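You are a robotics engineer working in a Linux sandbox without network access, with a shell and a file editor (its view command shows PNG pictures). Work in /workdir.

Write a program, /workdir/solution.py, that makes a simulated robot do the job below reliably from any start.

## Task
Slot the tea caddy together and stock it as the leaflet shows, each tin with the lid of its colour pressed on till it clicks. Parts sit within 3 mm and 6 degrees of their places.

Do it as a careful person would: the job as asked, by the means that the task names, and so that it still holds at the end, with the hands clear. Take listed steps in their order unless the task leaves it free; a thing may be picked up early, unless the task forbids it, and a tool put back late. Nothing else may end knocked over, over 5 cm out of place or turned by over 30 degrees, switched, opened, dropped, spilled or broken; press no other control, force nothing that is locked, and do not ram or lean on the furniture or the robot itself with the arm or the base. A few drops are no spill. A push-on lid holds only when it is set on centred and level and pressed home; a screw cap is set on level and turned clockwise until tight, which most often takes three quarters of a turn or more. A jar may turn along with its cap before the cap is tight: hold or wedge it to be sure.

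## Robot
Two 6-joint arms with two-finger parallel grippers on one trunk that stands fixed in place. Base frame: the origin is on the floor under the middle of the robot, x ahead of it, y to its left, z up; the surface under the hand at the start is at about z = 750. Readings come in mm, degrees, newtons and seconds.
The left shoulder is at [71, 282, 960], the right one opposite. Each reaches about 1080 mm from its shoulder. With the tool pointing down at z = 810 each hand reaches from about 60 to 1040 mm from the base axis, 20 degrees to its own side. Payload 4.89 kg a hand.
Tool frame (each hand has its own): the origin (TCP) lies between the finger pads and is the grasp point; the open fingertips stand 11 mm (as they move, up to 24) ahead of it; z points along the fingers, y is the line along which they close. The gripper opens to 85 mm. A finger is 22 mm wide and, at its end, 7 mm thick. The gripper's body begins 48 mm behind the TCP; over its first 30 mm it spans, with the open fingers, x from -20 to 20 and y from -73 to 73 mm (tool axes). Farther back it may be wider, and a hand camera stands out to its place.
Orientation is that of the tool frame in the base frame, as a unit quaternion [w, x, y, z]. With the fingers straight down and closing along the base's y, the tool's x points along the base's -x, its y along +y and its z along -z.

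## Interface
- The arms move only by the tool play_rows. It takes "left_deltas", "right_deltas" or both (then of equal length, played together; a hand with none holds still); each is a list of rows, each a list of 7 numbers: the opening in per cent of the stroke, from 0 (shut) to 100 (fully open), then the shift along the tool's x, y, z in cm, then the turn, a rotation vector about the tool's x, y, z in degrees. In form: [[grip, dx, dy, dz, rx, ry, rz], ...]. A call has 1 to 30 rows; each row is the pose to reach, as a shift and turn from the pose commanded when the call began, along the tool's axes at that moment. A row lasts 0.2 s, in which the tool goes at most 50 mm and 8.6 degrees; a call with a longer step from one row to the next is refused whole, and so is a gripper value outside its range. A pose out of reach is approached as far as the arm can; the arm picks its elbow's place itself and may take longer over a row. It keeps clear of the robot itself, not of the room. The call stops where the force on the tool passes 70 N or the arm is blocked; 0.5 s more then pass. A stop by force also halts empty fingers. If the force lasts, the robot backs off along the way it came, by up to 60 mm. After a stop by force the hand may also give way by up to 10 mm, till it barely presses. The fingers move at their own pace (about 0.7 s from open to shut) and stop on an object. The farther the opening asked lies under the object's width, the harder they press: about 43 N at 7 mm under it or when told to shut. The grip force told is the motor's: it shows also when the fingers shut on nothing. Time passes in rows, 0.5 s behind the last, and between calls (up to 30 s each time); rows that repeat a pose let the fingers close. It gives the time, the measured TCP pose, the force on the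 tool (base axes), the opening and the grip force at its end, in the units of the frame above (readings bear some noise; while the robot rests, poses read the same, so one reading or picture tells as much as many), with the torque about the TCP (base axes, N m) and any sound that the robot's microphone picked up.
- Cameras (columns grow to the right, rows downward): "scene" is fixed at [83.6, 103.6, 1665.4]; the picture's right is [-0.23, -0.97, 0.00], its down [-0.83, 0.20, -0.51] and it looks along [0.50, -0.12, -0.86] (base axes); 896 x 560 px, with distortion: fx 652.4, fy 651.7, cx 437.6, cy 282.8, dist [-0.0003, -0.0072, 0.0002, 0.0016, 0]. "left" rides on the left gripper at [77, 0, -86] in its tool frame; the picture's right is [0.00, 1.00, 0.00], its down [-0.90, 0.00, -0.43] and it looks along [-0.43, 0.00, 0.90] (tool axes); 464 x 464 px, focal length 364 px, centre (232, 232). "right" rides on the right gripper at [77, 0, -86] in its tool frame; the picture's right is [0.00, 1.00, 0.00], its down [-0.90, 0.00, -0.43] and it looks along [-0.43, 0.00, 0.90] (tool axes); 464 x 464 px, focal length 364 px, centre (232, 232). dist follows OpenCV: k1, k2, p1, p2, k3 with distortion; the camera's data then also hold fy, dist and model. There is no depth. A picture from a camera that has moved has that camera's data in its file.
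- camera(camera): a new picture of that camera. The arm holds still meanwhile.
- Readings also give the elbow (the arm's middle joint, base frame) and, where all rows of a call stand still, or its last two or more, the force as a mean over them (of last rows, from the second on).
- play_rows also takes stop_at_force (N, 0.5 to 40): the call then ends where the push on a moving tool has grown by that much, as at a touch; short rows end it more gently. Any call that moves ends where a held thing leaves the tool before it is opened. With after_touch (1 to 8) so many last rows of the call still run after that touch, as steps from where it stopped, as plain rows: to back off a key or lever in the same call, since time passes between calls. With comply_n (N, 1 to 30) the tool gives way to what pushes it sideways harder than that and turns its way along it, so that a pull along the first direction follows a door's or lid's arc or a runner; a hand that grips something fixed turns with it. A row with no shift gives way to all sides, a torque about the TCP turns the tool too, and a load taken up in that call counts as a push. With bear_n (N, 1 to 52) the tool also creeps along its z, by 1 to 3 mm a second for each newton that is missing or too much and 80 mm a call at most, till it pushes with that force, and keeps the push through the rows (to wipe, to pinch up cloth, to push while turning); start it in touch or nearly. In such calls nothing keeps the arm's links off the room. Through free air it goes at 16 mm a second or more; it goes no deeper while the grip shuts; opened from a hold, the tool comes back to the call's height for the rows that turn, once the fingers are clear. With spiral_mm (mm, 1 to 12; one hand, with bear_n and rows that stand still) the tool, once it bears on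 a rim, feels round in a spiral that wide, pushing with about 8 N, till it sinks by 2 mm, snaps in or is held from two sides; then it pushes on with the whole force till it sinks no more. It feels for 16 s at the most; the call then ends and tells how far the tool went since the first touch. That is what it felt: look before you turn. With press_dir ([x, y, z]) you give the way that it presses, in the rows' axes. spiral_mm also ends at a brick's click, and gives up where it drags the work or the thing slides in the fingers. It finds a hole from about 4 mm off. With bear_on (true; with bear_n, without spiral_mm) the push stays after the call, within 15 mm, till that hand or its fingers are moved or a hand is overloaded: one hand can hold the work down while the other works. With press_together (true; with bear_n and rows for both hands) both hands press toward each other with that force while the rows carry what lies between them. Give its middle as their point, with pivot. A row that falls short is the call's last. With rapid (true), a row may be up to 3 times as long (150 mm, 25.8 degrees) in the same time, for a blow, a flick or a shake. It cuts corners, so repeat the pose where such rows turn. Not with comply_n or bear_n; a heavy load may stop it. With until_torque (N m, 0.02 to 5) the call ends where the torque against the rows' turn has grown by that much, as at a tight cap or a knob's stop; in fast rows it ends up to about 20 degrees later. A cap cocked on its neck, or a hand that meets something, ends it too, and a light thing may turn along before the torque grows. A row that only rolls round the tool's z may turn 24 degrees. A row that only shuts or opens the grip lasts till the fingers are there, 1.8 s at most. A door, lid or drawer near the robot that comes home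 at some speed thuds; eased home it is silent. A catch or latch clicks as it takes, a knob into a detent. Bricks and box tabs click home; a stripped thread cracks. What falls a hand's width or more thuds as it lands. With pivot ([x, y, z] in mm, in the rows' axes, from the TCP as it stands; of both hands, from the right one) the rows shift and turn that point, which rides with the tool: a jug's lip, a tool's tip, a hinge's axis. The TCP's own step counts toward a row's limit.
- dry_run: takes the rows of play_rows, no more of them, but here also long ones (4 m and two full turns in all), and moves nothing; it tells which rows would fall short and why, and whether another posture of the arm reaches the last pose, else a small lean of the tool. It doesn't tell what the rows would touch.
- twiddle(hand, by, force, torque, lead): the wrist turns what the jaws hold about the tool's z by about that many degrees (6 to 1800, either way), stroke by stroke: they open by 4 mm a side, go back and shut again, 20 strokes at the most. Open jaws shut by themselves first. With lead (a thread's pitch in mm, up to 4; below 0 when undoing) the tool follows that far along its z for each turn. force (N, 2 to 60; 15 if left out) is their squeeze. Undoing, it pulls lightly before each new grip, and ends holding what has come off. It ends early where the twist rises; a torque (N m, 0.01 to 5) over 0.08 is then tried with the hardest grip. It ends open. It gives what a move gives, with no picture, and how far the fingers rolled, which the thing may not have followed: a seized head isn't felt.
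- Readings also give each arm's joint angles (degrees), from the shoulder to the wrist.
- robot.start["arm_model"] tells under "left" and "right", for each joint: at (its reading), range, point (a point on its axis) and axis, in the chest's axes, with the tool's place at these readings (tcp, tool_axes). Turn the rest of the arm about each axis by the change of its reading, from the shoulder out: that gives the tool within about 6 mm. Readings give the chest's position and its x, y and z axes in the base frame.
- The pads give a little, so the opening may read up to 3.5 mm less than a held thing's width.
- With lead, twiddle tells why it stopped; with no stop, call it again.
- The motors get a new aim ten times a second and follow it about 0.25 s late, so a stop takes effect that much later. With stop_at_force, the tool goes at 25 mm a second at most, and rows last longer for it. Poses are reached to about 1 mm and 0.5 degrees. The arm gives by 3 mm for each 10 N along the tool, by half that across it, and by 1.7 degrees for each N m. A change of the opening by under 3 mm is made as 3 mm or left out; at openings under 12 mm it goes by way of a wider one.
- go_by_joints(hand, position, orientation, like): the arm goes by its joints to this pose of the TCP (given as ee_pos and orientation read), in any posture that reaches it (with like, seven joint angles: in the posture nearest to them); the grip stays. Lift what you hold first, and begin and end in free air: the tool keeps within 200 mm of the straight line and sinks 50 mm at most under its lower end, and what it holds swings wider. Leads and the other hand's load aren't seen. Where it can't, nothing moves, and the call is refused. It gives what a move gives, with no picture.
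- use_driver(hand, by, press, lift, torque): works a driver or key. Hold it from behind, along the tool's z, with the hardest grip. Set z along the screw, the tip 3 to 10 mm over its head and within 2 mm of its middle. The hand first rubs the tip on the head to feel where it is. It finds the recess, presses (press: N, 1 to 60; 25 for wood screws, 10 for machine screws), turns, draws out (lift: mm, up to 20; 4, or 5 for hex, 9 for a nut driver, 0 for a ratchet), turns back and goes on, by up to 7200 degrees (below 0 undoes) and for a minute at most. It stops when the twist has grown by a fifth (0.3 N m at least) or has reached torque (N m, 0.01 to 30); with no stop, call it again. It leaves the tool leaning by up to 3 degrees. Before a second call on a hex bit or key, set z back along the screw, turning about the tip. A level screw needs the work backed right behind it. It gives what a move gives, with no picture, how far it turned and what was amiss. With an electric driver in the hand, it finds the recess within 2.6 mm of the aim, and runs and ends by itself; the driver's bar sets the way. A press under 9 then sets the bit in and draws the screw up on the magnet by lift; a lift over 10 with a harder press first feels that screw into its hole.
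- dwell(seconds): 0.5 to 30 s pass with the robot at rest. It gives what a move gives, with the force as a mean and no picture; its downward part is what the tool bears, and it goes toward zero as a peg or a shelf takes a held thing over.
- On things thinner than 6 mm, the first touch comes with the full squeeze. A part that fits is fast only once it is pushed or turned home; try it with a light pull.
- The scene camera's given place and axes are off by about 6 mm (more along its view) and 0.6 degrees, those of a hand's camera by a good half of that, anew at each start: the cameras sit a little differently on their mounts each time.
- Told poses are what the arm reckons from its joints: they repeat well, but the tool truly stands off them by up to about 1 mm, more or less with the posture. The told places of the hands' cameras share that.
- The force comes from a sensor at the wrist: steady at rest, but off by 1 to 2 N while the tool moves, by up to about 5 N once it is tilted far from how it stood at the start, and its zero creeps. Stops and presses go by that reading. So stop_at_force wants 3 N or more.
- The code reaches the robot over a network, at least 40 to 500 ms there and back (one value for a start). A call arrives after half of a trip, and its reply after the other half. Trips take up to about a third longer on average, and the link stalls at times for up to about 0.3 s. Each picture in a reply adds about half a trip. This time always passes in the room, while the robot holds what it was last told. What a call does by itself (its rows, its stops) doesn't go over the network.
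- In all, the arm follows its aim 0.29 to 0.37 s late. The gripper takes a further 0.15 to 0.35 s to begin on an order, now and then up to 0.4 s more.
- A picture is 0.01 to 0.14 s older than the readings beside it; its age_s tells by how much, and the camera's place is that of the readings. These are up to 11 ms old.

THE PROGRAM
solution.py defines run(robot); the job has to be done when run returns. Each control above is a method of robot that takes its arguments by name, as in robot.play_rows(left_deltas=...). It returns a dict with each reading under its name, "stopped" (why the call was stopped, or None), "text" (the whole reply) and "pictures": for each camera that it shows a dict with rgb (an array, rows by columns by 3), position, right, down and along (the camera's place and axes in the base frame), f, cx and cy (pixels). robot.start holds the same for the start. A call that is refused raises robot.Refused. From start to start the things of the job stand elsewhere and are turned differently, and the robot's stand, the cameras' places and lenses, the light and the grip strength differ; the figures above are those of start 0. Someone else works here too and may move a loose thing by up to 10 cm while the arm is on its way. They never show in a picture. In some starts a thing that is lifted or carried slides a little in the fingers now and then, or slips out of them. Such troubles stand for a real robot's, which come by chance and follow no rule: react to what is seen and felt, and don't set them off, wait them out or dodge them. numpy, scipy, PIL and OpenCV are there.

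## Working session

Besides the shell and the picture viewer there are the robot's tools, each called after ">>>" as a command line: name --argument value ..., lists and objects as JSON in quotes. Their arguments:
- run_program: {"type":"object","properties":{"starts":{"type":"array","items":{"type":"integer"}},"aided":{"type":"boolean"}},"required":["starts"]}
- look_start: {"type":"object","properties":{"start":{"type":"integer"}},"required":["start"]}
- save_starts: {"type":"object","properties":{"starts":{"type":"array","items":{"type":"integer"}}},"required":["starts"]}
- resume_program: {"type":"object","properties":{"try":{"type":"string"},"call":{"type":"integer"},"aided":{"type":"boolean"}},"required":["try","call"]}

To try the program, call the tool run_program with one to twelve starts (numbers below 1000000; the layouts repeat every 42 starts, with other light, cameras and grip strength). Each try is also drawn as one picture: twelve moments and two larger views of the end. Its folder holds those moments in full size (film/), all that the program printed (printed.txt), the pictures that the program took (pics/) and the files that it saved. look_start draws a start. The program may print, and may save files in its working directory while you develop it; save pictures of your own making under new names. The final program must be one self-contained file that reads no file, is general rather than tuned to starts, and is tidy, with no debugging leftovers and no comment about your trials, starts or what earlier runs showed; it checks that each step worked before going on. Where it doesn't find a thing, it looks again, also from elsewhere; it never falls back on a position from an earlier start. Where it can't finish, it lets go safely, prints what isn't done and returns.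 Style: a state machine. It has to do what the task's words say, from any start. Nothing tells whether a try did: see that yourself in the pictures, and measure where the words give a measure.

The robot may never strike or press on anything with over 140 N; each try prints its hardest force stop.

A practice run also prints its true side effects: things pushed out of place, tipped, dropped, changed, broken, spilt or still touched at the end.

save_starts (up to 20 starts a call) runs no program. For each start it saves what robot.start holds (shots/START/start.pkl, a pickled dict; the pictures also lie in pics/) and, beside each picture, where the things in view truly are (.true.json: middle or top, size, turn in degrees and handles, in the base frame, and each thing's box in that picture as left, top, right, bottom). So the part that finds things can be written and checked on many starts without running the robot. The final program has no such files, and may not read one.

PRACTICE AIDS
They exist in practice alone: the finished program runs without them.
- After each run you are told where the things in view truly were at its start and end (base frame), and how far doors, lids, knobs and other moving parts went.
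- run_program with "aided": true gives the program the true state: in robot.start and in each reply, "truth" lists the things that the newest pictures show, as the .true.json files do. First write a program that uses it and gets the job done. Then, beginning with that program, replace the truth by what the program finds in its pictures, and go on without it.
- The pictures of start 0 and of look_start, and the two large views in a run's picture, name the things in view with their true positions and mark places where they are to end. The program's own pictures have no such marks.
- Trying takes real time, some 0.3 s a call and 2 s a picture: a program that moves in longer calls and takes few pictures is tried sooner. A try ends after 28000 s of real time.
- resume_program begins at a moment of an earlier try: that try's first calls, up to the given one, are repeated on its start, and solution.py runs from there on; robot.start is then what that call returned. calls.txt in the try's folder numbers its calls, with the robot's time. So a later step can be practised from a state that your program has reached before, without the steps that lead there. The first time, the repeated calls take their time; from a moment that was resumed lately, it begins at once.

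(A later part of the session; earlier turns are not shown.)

View /workdir/dev/m0.png

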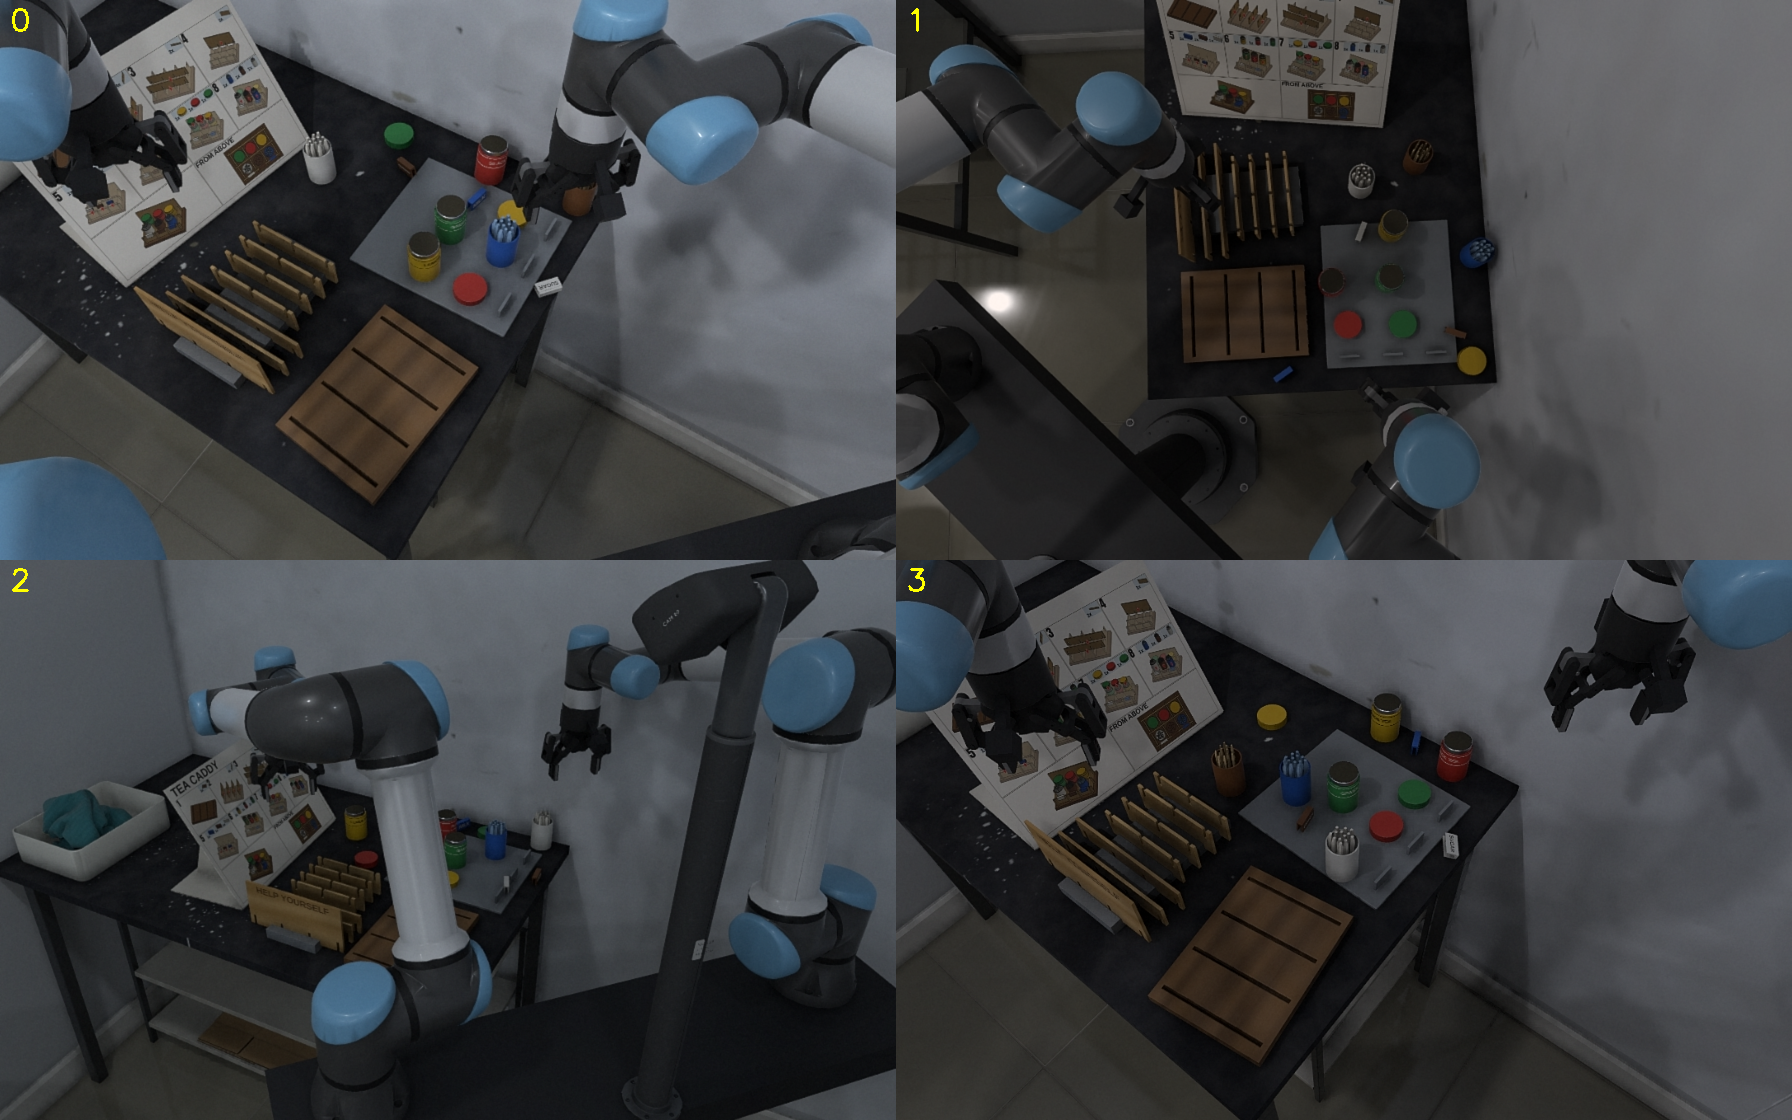

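View /workdir/dev/m4.png

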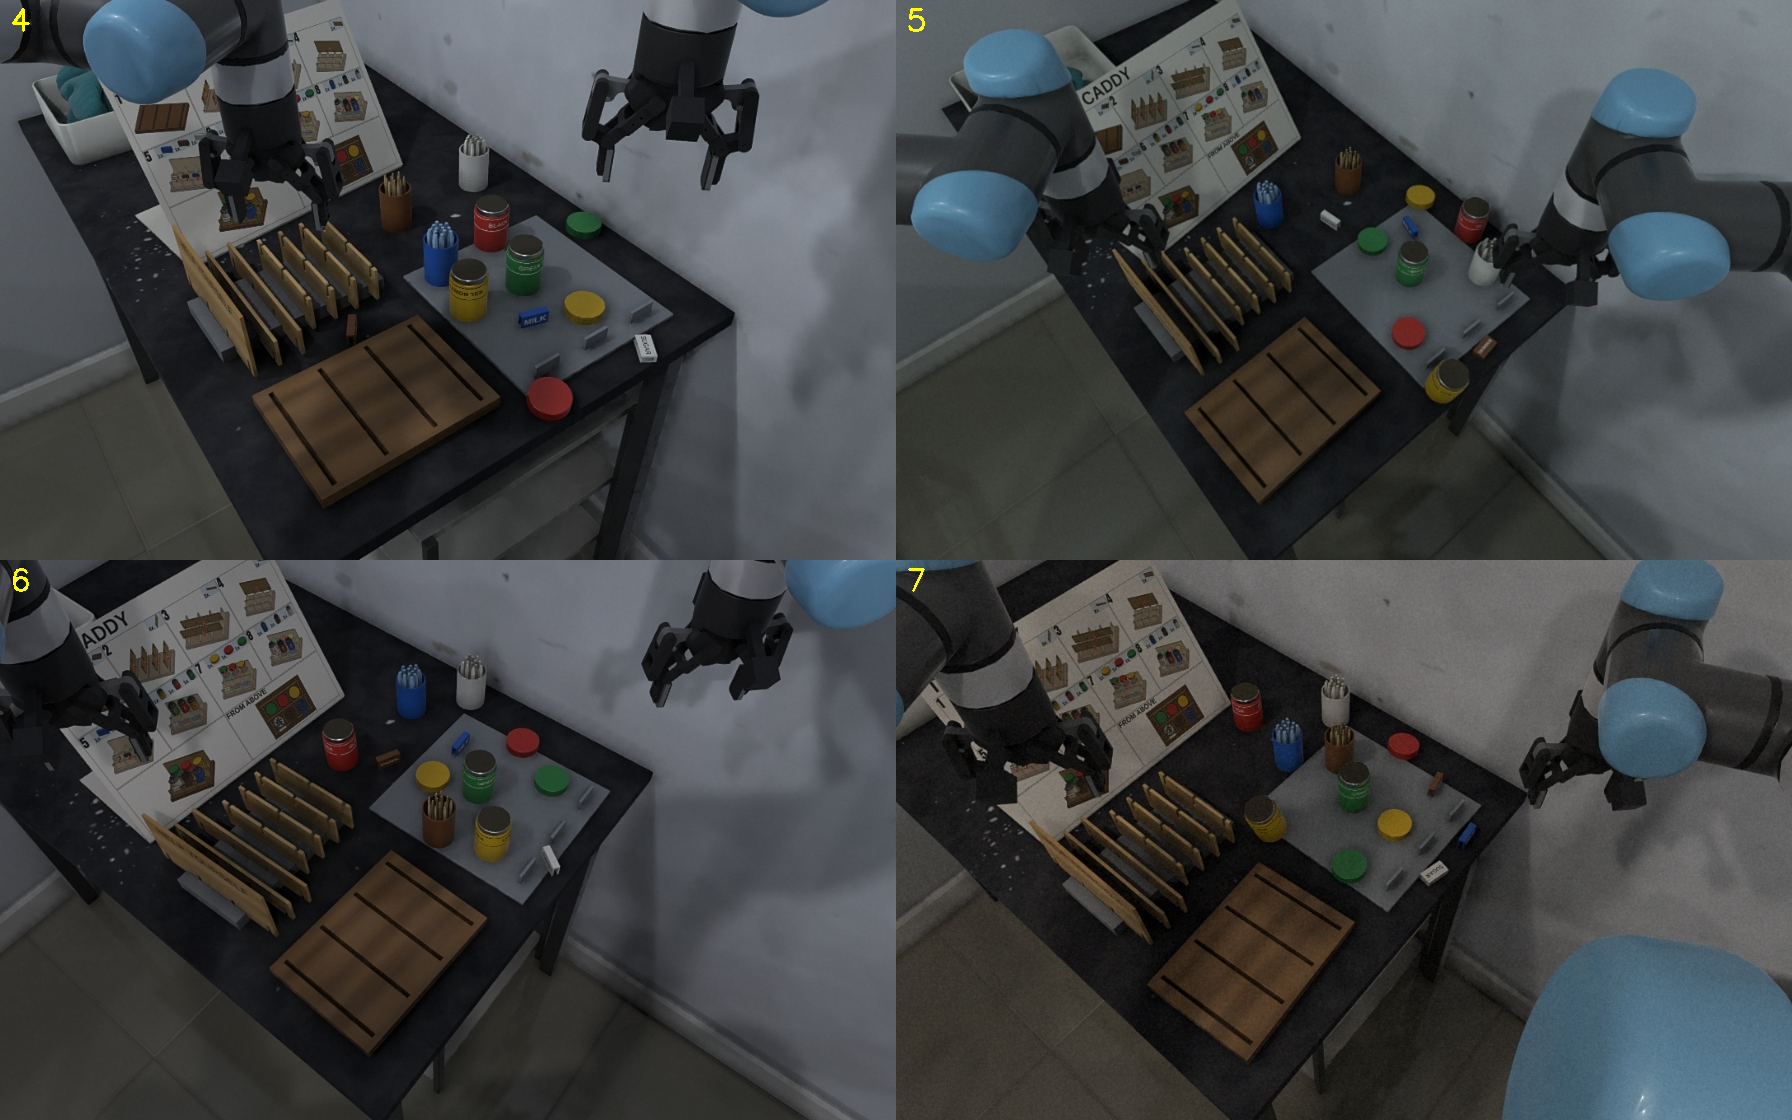

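View /workdir/dev/m20.png

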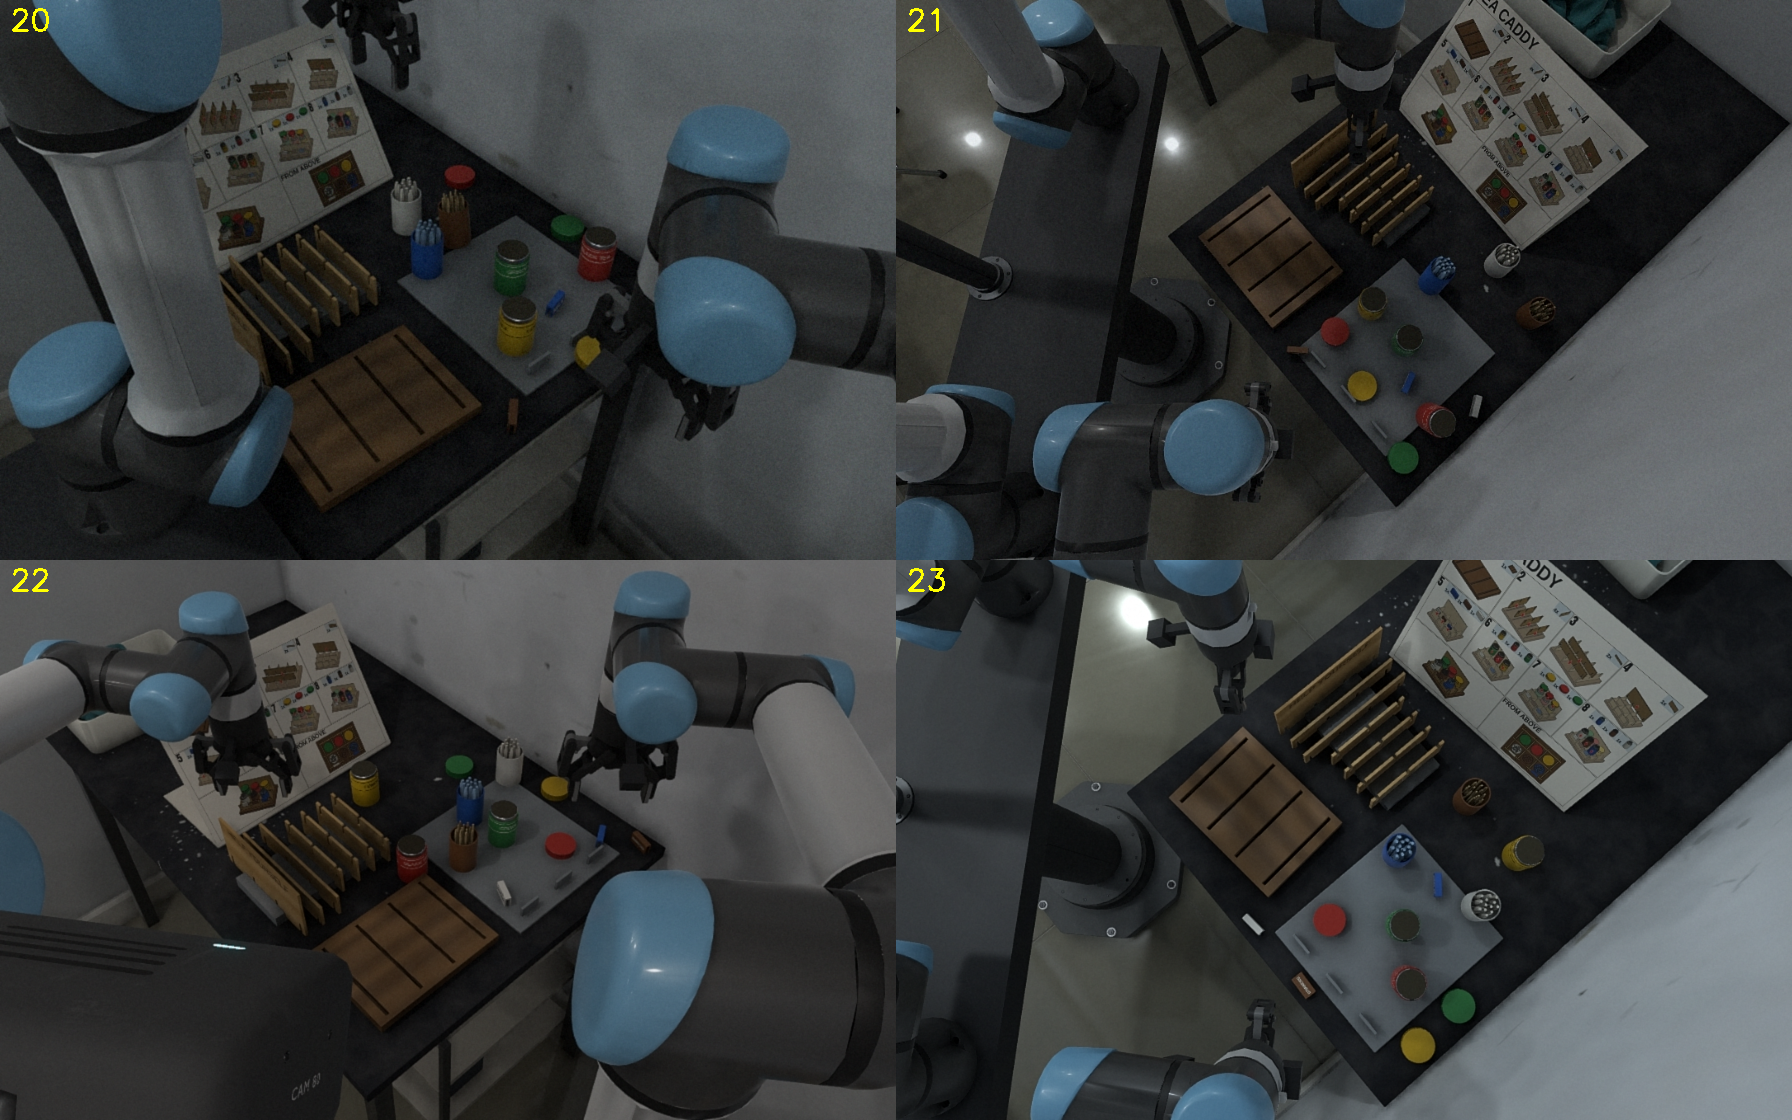

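```bash
cd /workdir; python3 - <<'E'
import json,pickle
for s in range(32):
    t=json.load(open(f'/workdir/shots/{s}/pics/000_scene.true.json'))['things']
    print(s,' | '.join(f"{x['name'].replace(' tea','').replace(' name','')[0]}{x['name'].split()[-1][0]} {int(x['centre'][0])},{int(x['centre'][1])},{int(x['centre'][2])} {int(x['yaw'])}/{x['tilt']}" for x in t if 'wall' not in x['name'] and 'base' not in x['name']))
E
```

```text
0 gt 714,-70,793 -44/0 | rt 828,-173,790 -58/8 | yt 653,-11,793 -44/0 | wp 901,123,794 40/0 | wc 572,-199,755 -84/90 | bp 725,-303,794 -48/0 | bc 870,-28,764 27/9 | bp 649,-141,800 117/0
1 gt 760,-103,793 -45/0 | rt 678,-25,793 115/0 | yt 843,-38,793 -132/0 | wp 869,69,794 -163/0 | wc 796,3,766 22/0 | bp 983,18,794 120/0 | bc 771,-270,766 114/0 | bp 915,-197,794 19/0
2 gt 689,39,793 -45/0 | rt 797,25,793 161/0 | yt 900,226,787 110/0 | wp 707,-191,794 109/0 | wc 556,-35,766 158/0 | bp 721,128,800 120/0 | bc 572,-116,760 140/0 | bp 694,-64,800 48/0
3 gt 752,-93,793 -47/0 | rt 803,-292,787 27/0 | yt 912,-192,787 -140/0 | wp 617,-72,800 -133/0 | wc 638,-250,758 -10/108 | bp 816,92,794 -70/0 | bc 715,-26,766 -33/0 | bp 776,-17,800 44/0
4 gt 725,-67,793 -45/0 | rt 817,-9,793 -33/0 | yt 660,4,793 84/0 | wp 983,40,794 -34/0 | wc 623,-238,755 -169/90 | bp 850,147,794 139/0 | bc 590,153,760 -169/0 | bp 725,53,800 -45/0
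5 gt 760,-103,793 -45/0 | rt 873,-212,787 158/0 | yt 549,-161,790 36/8 | wp 774,-233,800 105/0 | wc 869,49,760 -125/0 | bp 967,24,794 61/0 | bc 628,-230,755 143/90 | bp 871,165,794 -13/0
6 gt 816,-105,793 -44/0 | rt 916,107,787 -175/0 | yt 706,-107,793 171/0 | wp 1028,-125,794 158/0 | wc 666,-189,766 10/0 | bp 739,-32,800 46/0 | bc 898,33,760 110/0 | bp 1019,-19,794 -113/0
7 gt 760,-244,793 -45/0 | rt 968,-73,787 22/0 | yt 711,-98,792 -140/15 | wp 960,-233,794 140/0 | wc 607,-353,755 121/90 | bp 845,-228,800 -44/0 | bc 774,-384,766 148/0 | bp 864,-142,794 58/0
8 gt 725,-67,793 -45/0 | rt 757,-240,791 -37/11 | yt 522,-137,790 -36/8 | wp 839,-177,797 -92/7 | wc 922,-24,760 -153/0 | bp 980,51,794 -141/0 | bc 906,170,760 37/0 | bp 828,180,794 27/0
9 gt 725,-138,793 -45/0 | rt 821,-285,787 -62/0 | yt 952,-56,787 -112/0 | wp 786,-202,800 57/0 | wc 499,-168,755 56/90 | bp 899,82,794 26/0 | bc 436,-132,760 -65/0 | bp 761,-44,800 -16/0
10 gt 725,-67,793 -45/0 | rt 925,73,787 83/0 | yt 686,-292,791 -46/10 | wp 806,-95,800 34/0 | wc 970,20,760 12/0 | bp 810,35,798 -72/13 | bc 768,142,760 172/0 | bp 833,-190,794 -126/0
11 gt 725,4,793 -45/0 | rt 705,-234,790 -102/7 | yt 665,64,793 -45/0 | wp 899,-42,794 -105/0 | wc 583,235,760 -61/0 | bp 932,129,794 -88/0 | bc 648,-127,766 162/0 | bp 692,136,800 -55/0
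12 gt 725,-209,793 -45/0 | rt 917,-194,790 -54/7 | yt 899,-63,787 104/0 | wp 842,-133,798 146/11 | wc 849,-243,766 21/0 | bp 654,-141,800 38/0 | bc 530,-283,755 98/90 | bp 848,-326,794 149/0
13 gt 725,-138,793 -45/0 | rt 750,-219,793 -45/0 | yt 735,16,793 -21/0 | wp 834,-164,800 -128/0 | wc 603,-281,755 -66/90 | bp 901,-49,794 13/0 | bc 790,-93,766 -171/0 | bp 826,79,794 -166/0
14 gt 725,-67,793 -45/0 | rt 953,-56,787 -118/0 | yt 809,109,787 -144/0 | wp 830,-55,800 -145/0 | wc 564,-176,755 96/90 | bp 762,32,800 56/0 | bc 655,-88,766 36/0 | bp 915,69,794 -44/0
15 gt 725,-209,793 -45/0 | rt 796,-293,793 73/0 | yt 663,-166,793 -78/0 | wp 914,-26,794 45/0 | wc 895,-274,760 -103/0 | bp 646,-276,800 9/0 | bc 835,-193,766 -66/0 | bp 742,-32,798 152/10
16 gt 795,-138,793 -45/0 | rt 856,-198,793 -45/0 | yt 904,-134,793 -141/0 | wp 970,73,794 -41/0 | wc 573,-185,760 -175/0 | bp 976,-200,794 -161/0 | bc 681,-291,755 164/90 | bp 894,-38,797 -34/9
17 gt 760,-173,793 -45/0 | rt 822,36,787 -17/0 | yt 903,-8,787 67/0 | wp 963,-119,794 42/0 | wc 560,-206,766 -135/0 | bp 872,-277,797 43/9 | bc 852,-111,766 97/0 | bp 940,-243,794 86/0
18 gt 725,-138,793 -45/0 | rt 797,-230,793 71/0 | yt 674,-69,793 40/0 | wp 941,-120,794 -70/0 | wc 583,-213,766 70/0 | bp 740,-37,800 -139/0 | bc 555,-101,760 -135/0 | bp 696,-216,800 -156/0
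19 gt 760,-173,793 -45/0 | rt 820,-233,793 -45/0 | yt 728,-92,793 19/0 | wp 940,-194,798 -15/14 | wc 676,-359,755 149/90 | bp 892,-270,794 80/0 | bc 1021,-85,760 123/0 | bp 880,7,794 -2/0
20 gt 660,415,793 0/0 | rt 786,353,793 -65/0 | yt 582,322,793 -135/0 | wp 629,635,794 -174/0 | wc 827,230,760 155/0 | bp 666,556,797 94/9 | bc 489,229,760 43/0 | bp 583,524,800 -123/0
21 gt 725,-67,793 -45/0 | rt 780,-208,792 -17/14 | yt 656,0,793 76/0 | wp 907,104,794 -172/0 | wc 861,-178,760 76/0 | bp 969,2,794 72/0 | bc 520,-95,766 0/0 | bp 780,64,798 47/14
22 gt 795,-209,793 -45/0 | rt 710,-51,787 122/0 | yt 900,52,787 -22/0 | wp 959,-223,800 164/0 | wc 657,-210,766 19/0 | bp 733,-139,800 90/0 | bc 791,-459,760 29/0 | bp 845,-149,800 -11/0
23 gt 795,-138,793 -45/0 | rt 811,-228,793 -123/0 | yt 990,-2,787 -100/0 | wp 921,-95,800 -167/0 | wc 547,-156,760 140/0 | bp 899,88,794 -134/0 | bc 640,-250,755 132/90 | bp 781,-15,800 172/0
24 gt 713,-132,793 -45/0 | rt 925,-25,787 63/0 | yt 848,83,787 -46/0 | wp 948,-131,794 123/0 | wc 704,-270,766 -119/0 | bp 668,-32,800 131/0 | bc 831,-64,764 -150/11 | bp 768,21,794 129/0
25 gt 725,-209,793 -45/0 | rt 832,44,787 -26/0 | yt 589,-332,791 -91/11 | wp 871,-57,794 28/0 | wc 709,-281,766 -74/0 | bp 951,-183,794 -6/0 | bc 459,-216,760 46/0 | bp 842,-196,800 29/0
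26 gt 795,4,793 -45/0 | rt 893,-79,793 138/0 | yt 860,-146,790 136/8 | wp 986,8,798 171/10 | wc 784,-213,764 -67/10 | bp 907,266,794 -149/0 | bc 721,-199,755 172/90 | bp 796,124,800 -45/0
27 gt 760,-32,793 -45/0 | rt 872,-163,787 -114/0 | yt 700,28,793 -45/0 | wp 942,122,794 47/0 | wc 945,-94,760 173/0 | bp 890,181,794 -109/0 | bc 781,163,760 159/0 | bp 861,-25,800 -65/0
28 gt 716,-206,793 -48/0 | rt 840,-304,787 -103/0 | yt 769,-113,793 -67/0 | wp 824,24,794 -153/0 | wc 583,-335,764 -147/10 | bp 843,-169,800 40/0 | bc 527,-281,755 -90/90 | bp 749,-25,797 65/8
29 gt 745,-169,793 -45/0 | rt 770,-408,787 82/0 | yt 924,4,787 94/0 | wp 815,34,794 -175/0 | wc 690,-375,760 131/0 | bp 965,-94,794 77/0 | bc 581,-214,770 -45/0 | bp 842,-181,800 -8/0
30 gt 725,-67,793 -45/0 | rt 929,66,787 -130/0 | yt 536,-148,790 -55/9 | wp 585,-55,800 125/0 | wc 754,-143,766 -116/0 | bp 836,167,794 60/0 | bc 602,-214,760 -97/0 | bp 760,85,798 -148/13
31 gt 689,-32,793 -45/0 | rt 888,136,787 63/0 | yt 762,195,787 -46/0 | wp 750,-100,800 143/0 | wc 693,-233,764 -65/10 | bp 682,84,800 -79/0 | bc 649,-256,760 -47/0 | bp 803,-47,800 -158/0
```

```bash
cd /workdir; cat > dev/geo.py <<'E'
import numpy as np, cv2, json, pickle
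from PIL import Image
def load(png):
    c=json.load(open(png[:-4]+'.json'))
    for k in ('position','right','down','along','dist'):
        if k in c: c[k]=np.array(c[k],float)
    c['rgb']=np.array(Image.open(png).convert('RGB'))
    return c
def project(c,P):
    P=np.asarray(P,float); d=P-c['position']
    x=d@c['right'];y=d@c['down'];z=d@c['along']
    x=x/z;y=y/z
    if 'dist' in c:
        k1,k2,p1,p2,k3=c['dist']; r2=x*x+y*y; g=1+k1*r2+k2*r2*r2+k3*r2**3
        x,y=x*g+2*p1*x*y+p2*(r2+2*x*x), y*g+p1*(r2+2*y*y)+2*p2*x*y
    return np.stack([c['cx']+c['f']*x,c['cy']+c.get('fy',c['f'])*y],-1)
def ray(c,uv):
    uv=np.asarray(uv,float)
    x=(uv[...,0]-c['cx'])/c['f'];y=(uv[...,1]-c['cy'])/c.get('fy',c['f'])
    d=x[...,None]*c['right']+y[...,None]*c['down']+c['along']
    return d/np.linalg.norm(d,axis=-1,keepdims=True)
def onz(c,uv,z):
    d=ray(c,uv); t=(z-c['position'][2])/d[...,2]
    return c['position']+d*t[...,None]
def plane(c,o,ex,ey,w,h,s=1.0):
    a,b=np.meshgrid((np.arange(w)-w/2)*s,(np.arange(h)-h/2)*s)
    P=np.asarray(o,float)+a[...,None]*np.asarray(ex)+b[...,None]*np.asarray(ey)
    uv=project(c,P).astype(np.float32)
    return cv2.remap(c['rgb'],uv[...,0]-.5,uv[...,1]-.5,cv2.INTER_CUBIC)
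def tri(obs):
    A=np.zeros((3,3));b=np.zeros(3)
    for c,uv in obs:
        d=ray(c,uv);M=np.eye(3)-np.outer(d,d);A+=M;b+=M@c['position']
    return np.linalg.solve(A,b)
def truth(s): return json.load(open(f'/workdir/shots/{s}/pics/000_scene.true.json'))['things']
def start(s): return pickle.load(open(f'/workdir/shots/{s}/start.pkl','rb'))
E
cd dev; python3 - <<'E'
from geo import *
c=start(0)['pictures']['scene']
for n,uv in dict(bl=(128,285),br=(314,158)).items(): print(n,onz(c,uv,755))
u=np.array([.7071,-.7071,0]);v=np.array([.7071,.7071,0])
for n,uv in dict(bl=(128,285),br=(314,158)).items(): p=onz(c,uv,755);print(n,p@u,p@v)
c=start(21)['pictures']['scene']
for n,uv in dict(t0=(272,235),t1=(502,505),t2=(896,118),bl=(502,105),br=(620,248)).items(): p=onz(c,uv,750);print(n,p@u,p@v)
for t in truth(21): print(t['name'],np.round([np.dot(t['centre'],u),np.dot(t['centre'],v)]))
E
```

```text
bl [727.54675221 466.12767606 755.        ]
br [927.64269334 134.7836939  755.        ]
bl 184.8494287432119 844.0471882274568
br 560.6305985032677 751.2416984214431
t0 70.31214778494918 252.11331207162397
t1 767.2575294494507 257.4762008268742
t2 759.1642278181846 1469.805232064449
bl 155.88224179574797 828.2386686185325
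br 566.9455083000133 778.548506350961
caddy base [249. 383.]
short wall [267. 634.]
short wall [301. 634.]
short wall [336. 634.]
short wall [370. 634.]
long wall [234. 633.]
long wall [200. 633.]
tall wall [166. 633.]
green tea tin [560. 465.]
red tea tin [699. 404.]
yellow tea tin [464. 464.]
white pot [568. 715.]
white name clip [735. 483.]
brown pot [684. 687.]
brown name clip [435. 301.]
blue pot [506. 597.]
```

```bash
cd /workdir; cat > dev/xlib.py <<'E'
import numpy as np, cv2
from scipy.spatial.transform import Rotation as Rot
def quat2R(q): return Rot.from_quat([q[1],q[2],q[3],q[0]]).as_matrix()
def unit(v): v=np.asarray(v,float); return v/np.linalg.norm(v)
def down(yaw,lean=0.0):
    """Fingers down; the camera looks towards yaw; lean tips the fingers that way."""
    return (Rot.from_euler('z',yaw,degrees=True)*Rot.from_euler('y',180-lean,degrees=True)).as_matrix()
CAM=np.array([77,0,-86.]);CAMDIR=unit([-.43,0,.9])
class X:
    def __init__(s,robot): s.r=robot; s.last=robot.start; s.grip={h:min(100,s.last[h+'_opening']/.85) for h in('left','right')}
    def pose(s,h): return np.array(s.last[h+'_ee_pos']),quat2R(s.last[h+'_orientation'])
    def rows(s,h,rows,**k):
        s.last=s.r.play_rows(**{h+'_deltas':rows},**k); s.grip[h]=rows[-1][0]
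        if s.last['stopped']: print('STOP',s.last['stopped'])
        return s.last
    def move(s,h,p=None,R=None,g=None,step=40,rstep=8,**k):
        p0,R0=s.pose(h); p=p0 if p is None else np.asarray(p,float); R=R0 if R is None else R
        g=s.grip[h] if g is None else min(100,g/.85)
        d=R0.T@(p-p0); rv=Rot.from_matrix(R0.T@R).as_rotvec(degrees=True)
        n=max(1,int(np.ceil(max(np.linalg.norm(d)/step,np.linalg.norm(rv)/rstep))))
        if n>30:
            s.move(h,(p+p0)/2,R0@Rot.from_rotvec(rv/2,degrees=True).as_matrix(),g*.85,step,rstep,**k)
            if s.last['stopped']: return s.last
            return s.move(h,p,R,g*.85,step,rstep,**k)
        r=s.rows(h,[[g,*(d*i/n/10),*(rv*i/n)] for i in range(1,n+1)],**k)
        p1,R1=s.pose(h)
        print(h,'move',np.round(p,1),'err',np.round(p1-p,1),round(Rot.from_matrix(R1.T@R).magnitude()*57.3,2),'F',r[h+'_force'],'open',r[h+'_opening'],'t',r['clock'],list(r.get('pictures',{})))
        return r
    def look(s,h,target,dist,yaw,lean):
        R=down(yaw,lean); c=np.asarray(target,float)-R@CAMDIR*dist
        s.move(h,c-R@CAM,R); return s.pic(h)
    def pic(s,h):
        r=s.r.camera(camera=h); return r['pictures'][h]
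U=np.array([.7071,-.7071,0]);V=np.array([.7071,.7071,0]);Z=np.array([0,0,1.])
def T(u,v,z): return u*U+v*V+z*Z
E
cat > dev/e1.py <<'E'
def run(robot):
    x=X(robot)
    x.move('left',T(300,650,1100),down(35,0))
    print(x.last['text'])
    x.look('left',T(385,900,880),420,35,15)
    print(x.last['text'])
    for du in(-100,100):
        for k,(dv,z) in enumerate(((0,820),(80,920))):
            x.look('left',T(375+du,860+dv-du*.17,z),260,35,15)
    x.move('left',T(300,600,1100),down(45,0))
    x.look('left',T(270,640,790),330,45,-25)
    x.look('left',T(330,640,790),250,-45,0)
    x.look('left',T(200,640,790),300,-45,15)
    x.look('left',T(240,390,770),300,-45,-25)
    x.pic('scene')
E
cat dev/xlib.py dev/e1.py > solution.py
```

```text
(no output)
```

>>> run_program --starts '[0]'

```text
start 0: the program ran to its end; ended at 26 s after 21 calls; force stops 0; side effects: none; picture: runs/004_start0/film.png
truly, at the start (base frame, mm): caddy base middle [447.0, 103.0, 760.0], turned -50.0 degrees; short wall middle [643.0, 262.0, 785.0], turned 45.0 degrees; short wall middle [668.0, 238.0, 785.0], turned 45.0 degrees; short wall middle [692.0, 214.0, 785.0], turned 45.0 degrees; short wall middle [716.0, 189.0, 785.0], turned 45.0 degrees; long wall middle [619.0, 286.0, 780.0], turned 45.0 degrees; long wall middle [595.0, 310.0, 780.0], turned 45.0 degrees; tall wall middle [571.0, 334.0, 810.0], turned 45.0 degrees; green tea tin middle [714.0, -70.0, 793.0], turned -44.0 degrees; red tea tin middle [828.0, -173.0, 790.0], turned -58.0 degrees; yellow tea tin middle [653.0, -11.0, 793.0], turned -44.0 degrees; white pot middle [901.0, 123.0, 794.0], turned 40.0 degrees; white name clip middle [572.0, -199.0, 755.0], turned -84.0 degrees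; brown pot middle [725.0, -303.0, 794.0], turned -48.0 degrees; brown name clip middle [870.0, -28.0, 764.0], turned 27.0 degrees; blue pot middle [649.0, -141.0, 800.0], turned 117.0 degrees
truly, at the end (base frame, mm): caddy base middle [447.0, 103.0, 760.0], turned -50.0 degrees; short wall middle [643.0, 262.0, 785.0], turned 45.0 degrees; short wall middle [668.0, 238.0, 785.0], turned 45.0 degrees; short wall middle [692.0, 214.0, 785.0], turned 45.0 degrees; short wall middle [716.0, 189.0, 785.0], turned 45.0 degrees; long wall middle [619.0, 286.0, 780.0], turned 45.0 degrees; long wall middle [595.0, 310.0, 780.0], turned 45.0 degrees; tall wall middle [571.0, 334.0, 810.0], turned 45.0 degrees; green tea tin middle [714.0, -70.0, 793.0], turned -44.0 degrees; red tea tin middle [828.0, -173.0, 790.0], turned -58.0 degrees; yellow tea tin middle [653.0, -11.0, 793.0], turned -44.0 degrees; white name clip middle [572.0, -199.0, 755.0], turned -84.0 degrees; brown pot middle [725.0, -303.0, 794.0], turned -48.0 degrees; brown name clip middle [870.0, -28.0, 764.0], turned 27.0 degrees; blue pot middle [649.0, -141.0, 800.0], turned 117.0 degrees; blue name clip middle [767.0, -131.0, 766.0], turned -55.0 degrees
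] open 85.1 t 1.7 []
clock: 1.7
left_ee_pos: [672.0, 246.8, 1099.1]
left_orientation: [-0.001, -0.301, 0.954, 0.001]
left_force: [-0.3, 0.4, -0.2]
left_moment: [-0.04, -0.04, 0.02]
left_opening: 85.1
left_gripper_force: 0.2
left_joint angles: [3.7, 17.9, 0.0, 75.4, 93.2, 90.1, 38.7]
left_elbow: [190.0, 405.0, 1364.0]
right_ee_pos: [534.0, -169.7, 1022.1]
right_orientation: [0.0, -0.001, 1.0, 0.0]
right_force: [0.4, 0.1, 0.0]
right_moment: [0.0, 0.03, -0.02]
right_opening: 85.1
right_gripper_force: 0.1
right_joint angles: [13.3, 6.0, 0.0, 101.6, 107.7, 90.0, 13.2]
right_elbow: [101.9, -403.0, 1383.1]
left joints allow a turn about the tool's z of: [210.0, -130.0]
chest position: [0.3, -0.2, 959.9]
chest axes: [[1.0, 0.0, -0.0002], [0.0, 1.0, 0.0], [0.0002, 0.0, 1.0]]
left move [ 764.2  263.  1136.1] err [-0.9  0.7  1.4] 0.19 F [-0.4, 0.0, -0.9] open 85.1 t 3.2 []
clock: 3.2
left_ee_pos: [763.3, 263.7, 1137.5]
left_orientation: [0.124, -0.299, 0.945, 0.038]
left_force: [-0.4, 0.0, -0.9]
left_moment: [0.02, -0.09, -0.02]
left_opening: 85.1
left_gripper_force: 0.0
left_joint angles: [5.0, 24.5, 0.0, 64.8, 101.0, 99.4, 39.1]
left_elbow: [235.0, 398.2, 1347.0]
right_ee_pos: [534.0, -169.6, 1022.2]
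right_orientation: [0.001, -0.001, 1.0, 0.0]
right_force: [0.6, 0.1, 0.0]
right_moment: [0.0, 0.06, -0.01]
right_opening: 85.1
right_gripper_force: 0.1
right_joint angles: [13.3, 6.0, 0.0, 101.6, 107.7, 90.0, 13.2]
right_elbow: [101.9, -403.0, 1383.1]
left joints allow a turn about the tool's z of: [210.0, -130.0]
chest position: [0.2, -0.2, 959.9]
chest axes: [[1.0, 0.0, -0.0001], [0.0, 1.0, 0.0], [0.0001, 0.0, 1.0]]
left move [755.3 384.2 954.5] err [1.2 0.5 0. ] 0.2 F [0.1, 0.3, -0.9] open 85.1 t 5.3 []
left move [ 811.9  440.7 1054.5] err [-0.1 -0.4 -0.2] 0.11 F [-0.5, 0.1, -0.7] open 85.1 t 7.3 []
left move [872.7 218.7 954.5] err [-0.3  0.9  0.3] 0.11 F [-0.1, 0.2, -0.5] open 85.1 t 10.5 []
left move [ 929.3  275.3 1054.5] err [ 0.4 -0.7 -0.3] 0.33 F [-0.4, 0.2, -0.9] open 85.1 t 13.2 []
left move [ 636.4  212.1 1100. ] err [-0.1  0.4 -0.3] 0.32 F [-1.0, 0.5, -0.5] open 85.1 t 15.7 []
left move [ 664.9  283.1 1009.5] err [-0.2  0.4 -0.2] 0.37 F [-0.8, -0.8, 1.5] open 85.1 t 17.5 []
left move [664.1 241.  929.6] err [-0.2  0.   0.4] 0.34 F [-0.5, 0.2, 0.2] open 85.1 t 21.1 []
left move [524.4 380.7 954.9] err [-0.1 -0.4 -1.3] 0.54 F [-0.7, -0.4, -0.2] open 85.1 t 23.0 []
left move [467.1  84.4 959.5] err [ 1.1 -0.3 -0.7] 0.28 F [0.2, 1.2, 0.0] open 85.1 t 25.7 []
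```

```bash
cd /workdir; ls runs/004_start0 runs/004_start0/pics; cat runs/004_start0/calls.txt | head -8 | cut -c1-200; cat > dev/grid.py <<'E'
import sys,glob,numpy as np,cv2
from PIL import Image
def grid(files,out,cols=3,scale=1.0,gain=None,crop=None):
    ims=[]
    for f in files:
        im=np.array(Image.open(f).convert('RGB')) if isinstance(f,str) else f
        if crop: im=im[crop[1]:crop[3],crop[0]:crop[2]]
        if gain: im=(255*(im/255.)**gain).astype(np.uint8)
        im=cv2.resize(im,None,fx=scale,fy=scale,interpolation=cv2.INTER_CUBIC if scale>1 else cv2.INTER_AREA)
        if isinstance(f,str): cv2.putText(im,f.split('/')[-1][:-4],(4,14),0,.5,(255,255,0),1)
        ims.append(im)
    h=max(i.shape[0] for i in ims);w=max(i.shape[1] for i in ims)
    rows=-(-len(ims)//cols);o=np.zeros((rows*h,min(cols,len(ims))*w,3),np.uint8)
    for k,i in enumerate(ims): o[k//cols*h:k//cols*h+i.shape[0],k%cols*w:k%cols*w+i.shape[1]]=i
    Image.fromarray(o).save(out)
if __name__=='__main__':
    run=sys.argv[1];cols=int(sys.argv[2]);sc=float(sys.argv[3])
    d=glob.glob(f'/workdir/runs/{int(run):03d}_*')[0]
    fs=[f for n in sys.argv[4:] for f in sorted(glob.glob(f'{d}/pics/{int(n):03d}_*.png'))]
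    grid(fs,'/workdir/dev/o.png',cols,sc,0.75)
E
```

```text
runs/004_start0:
calls.txt
film
film.png
pics
printed.txt
solution.py

runs/004_start0/pics:
000_left.json
000_left.png
000_right.json
000_right.png
000_scene.json
000_scene.png
003_left.json
003_left.png
006_left.json
006_left.png
008_left.json
008_left.png
011_left.json
011_left.png
013_left.json
013_left.png
017_left.json
017_left.png
020_left.json
020_left.png
022_left.json
022_left.png
024_left.json
024_left.png
025_scene.json
025_scene.png
1 1.7 s play_rows
2 3.2 s play_rows
3 3.3 s camera
4 5.3 s play_rows
5 5.5 s camera
6 7.3 s play_rows
7 7.4 s camera
8 10.5 s play_rows
```

```bash
cd /workdir; python3 dev/grid.py 4 2 1.7 8 13 6 11
```

```text
(no output)
```

View /workdir/dev/o.png

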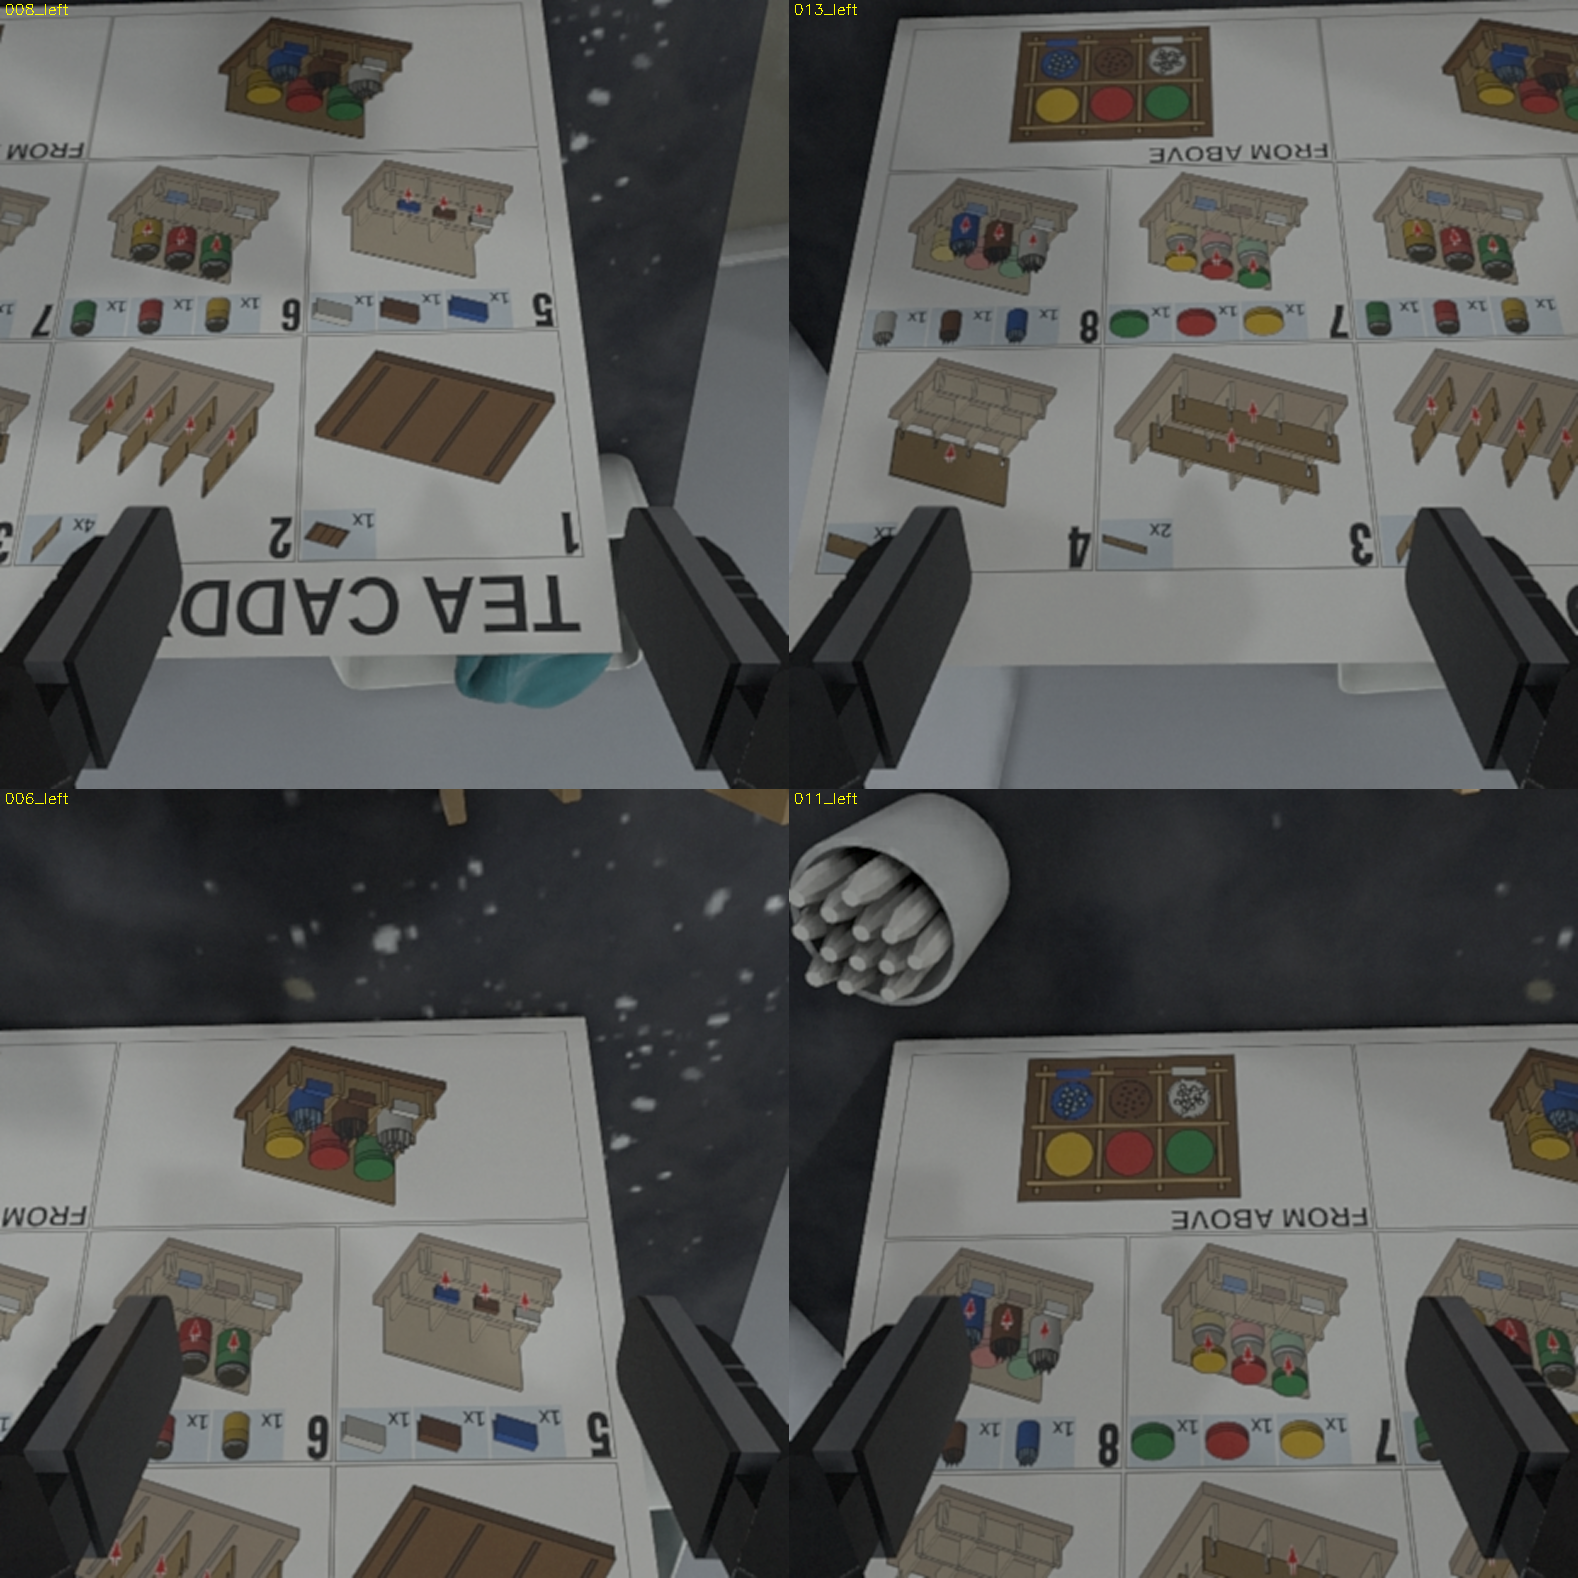

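```bash
cd /workdir; python3 dev/grid.py 4 2 1.5 17 20 22 24
```

```text
(no output)
```

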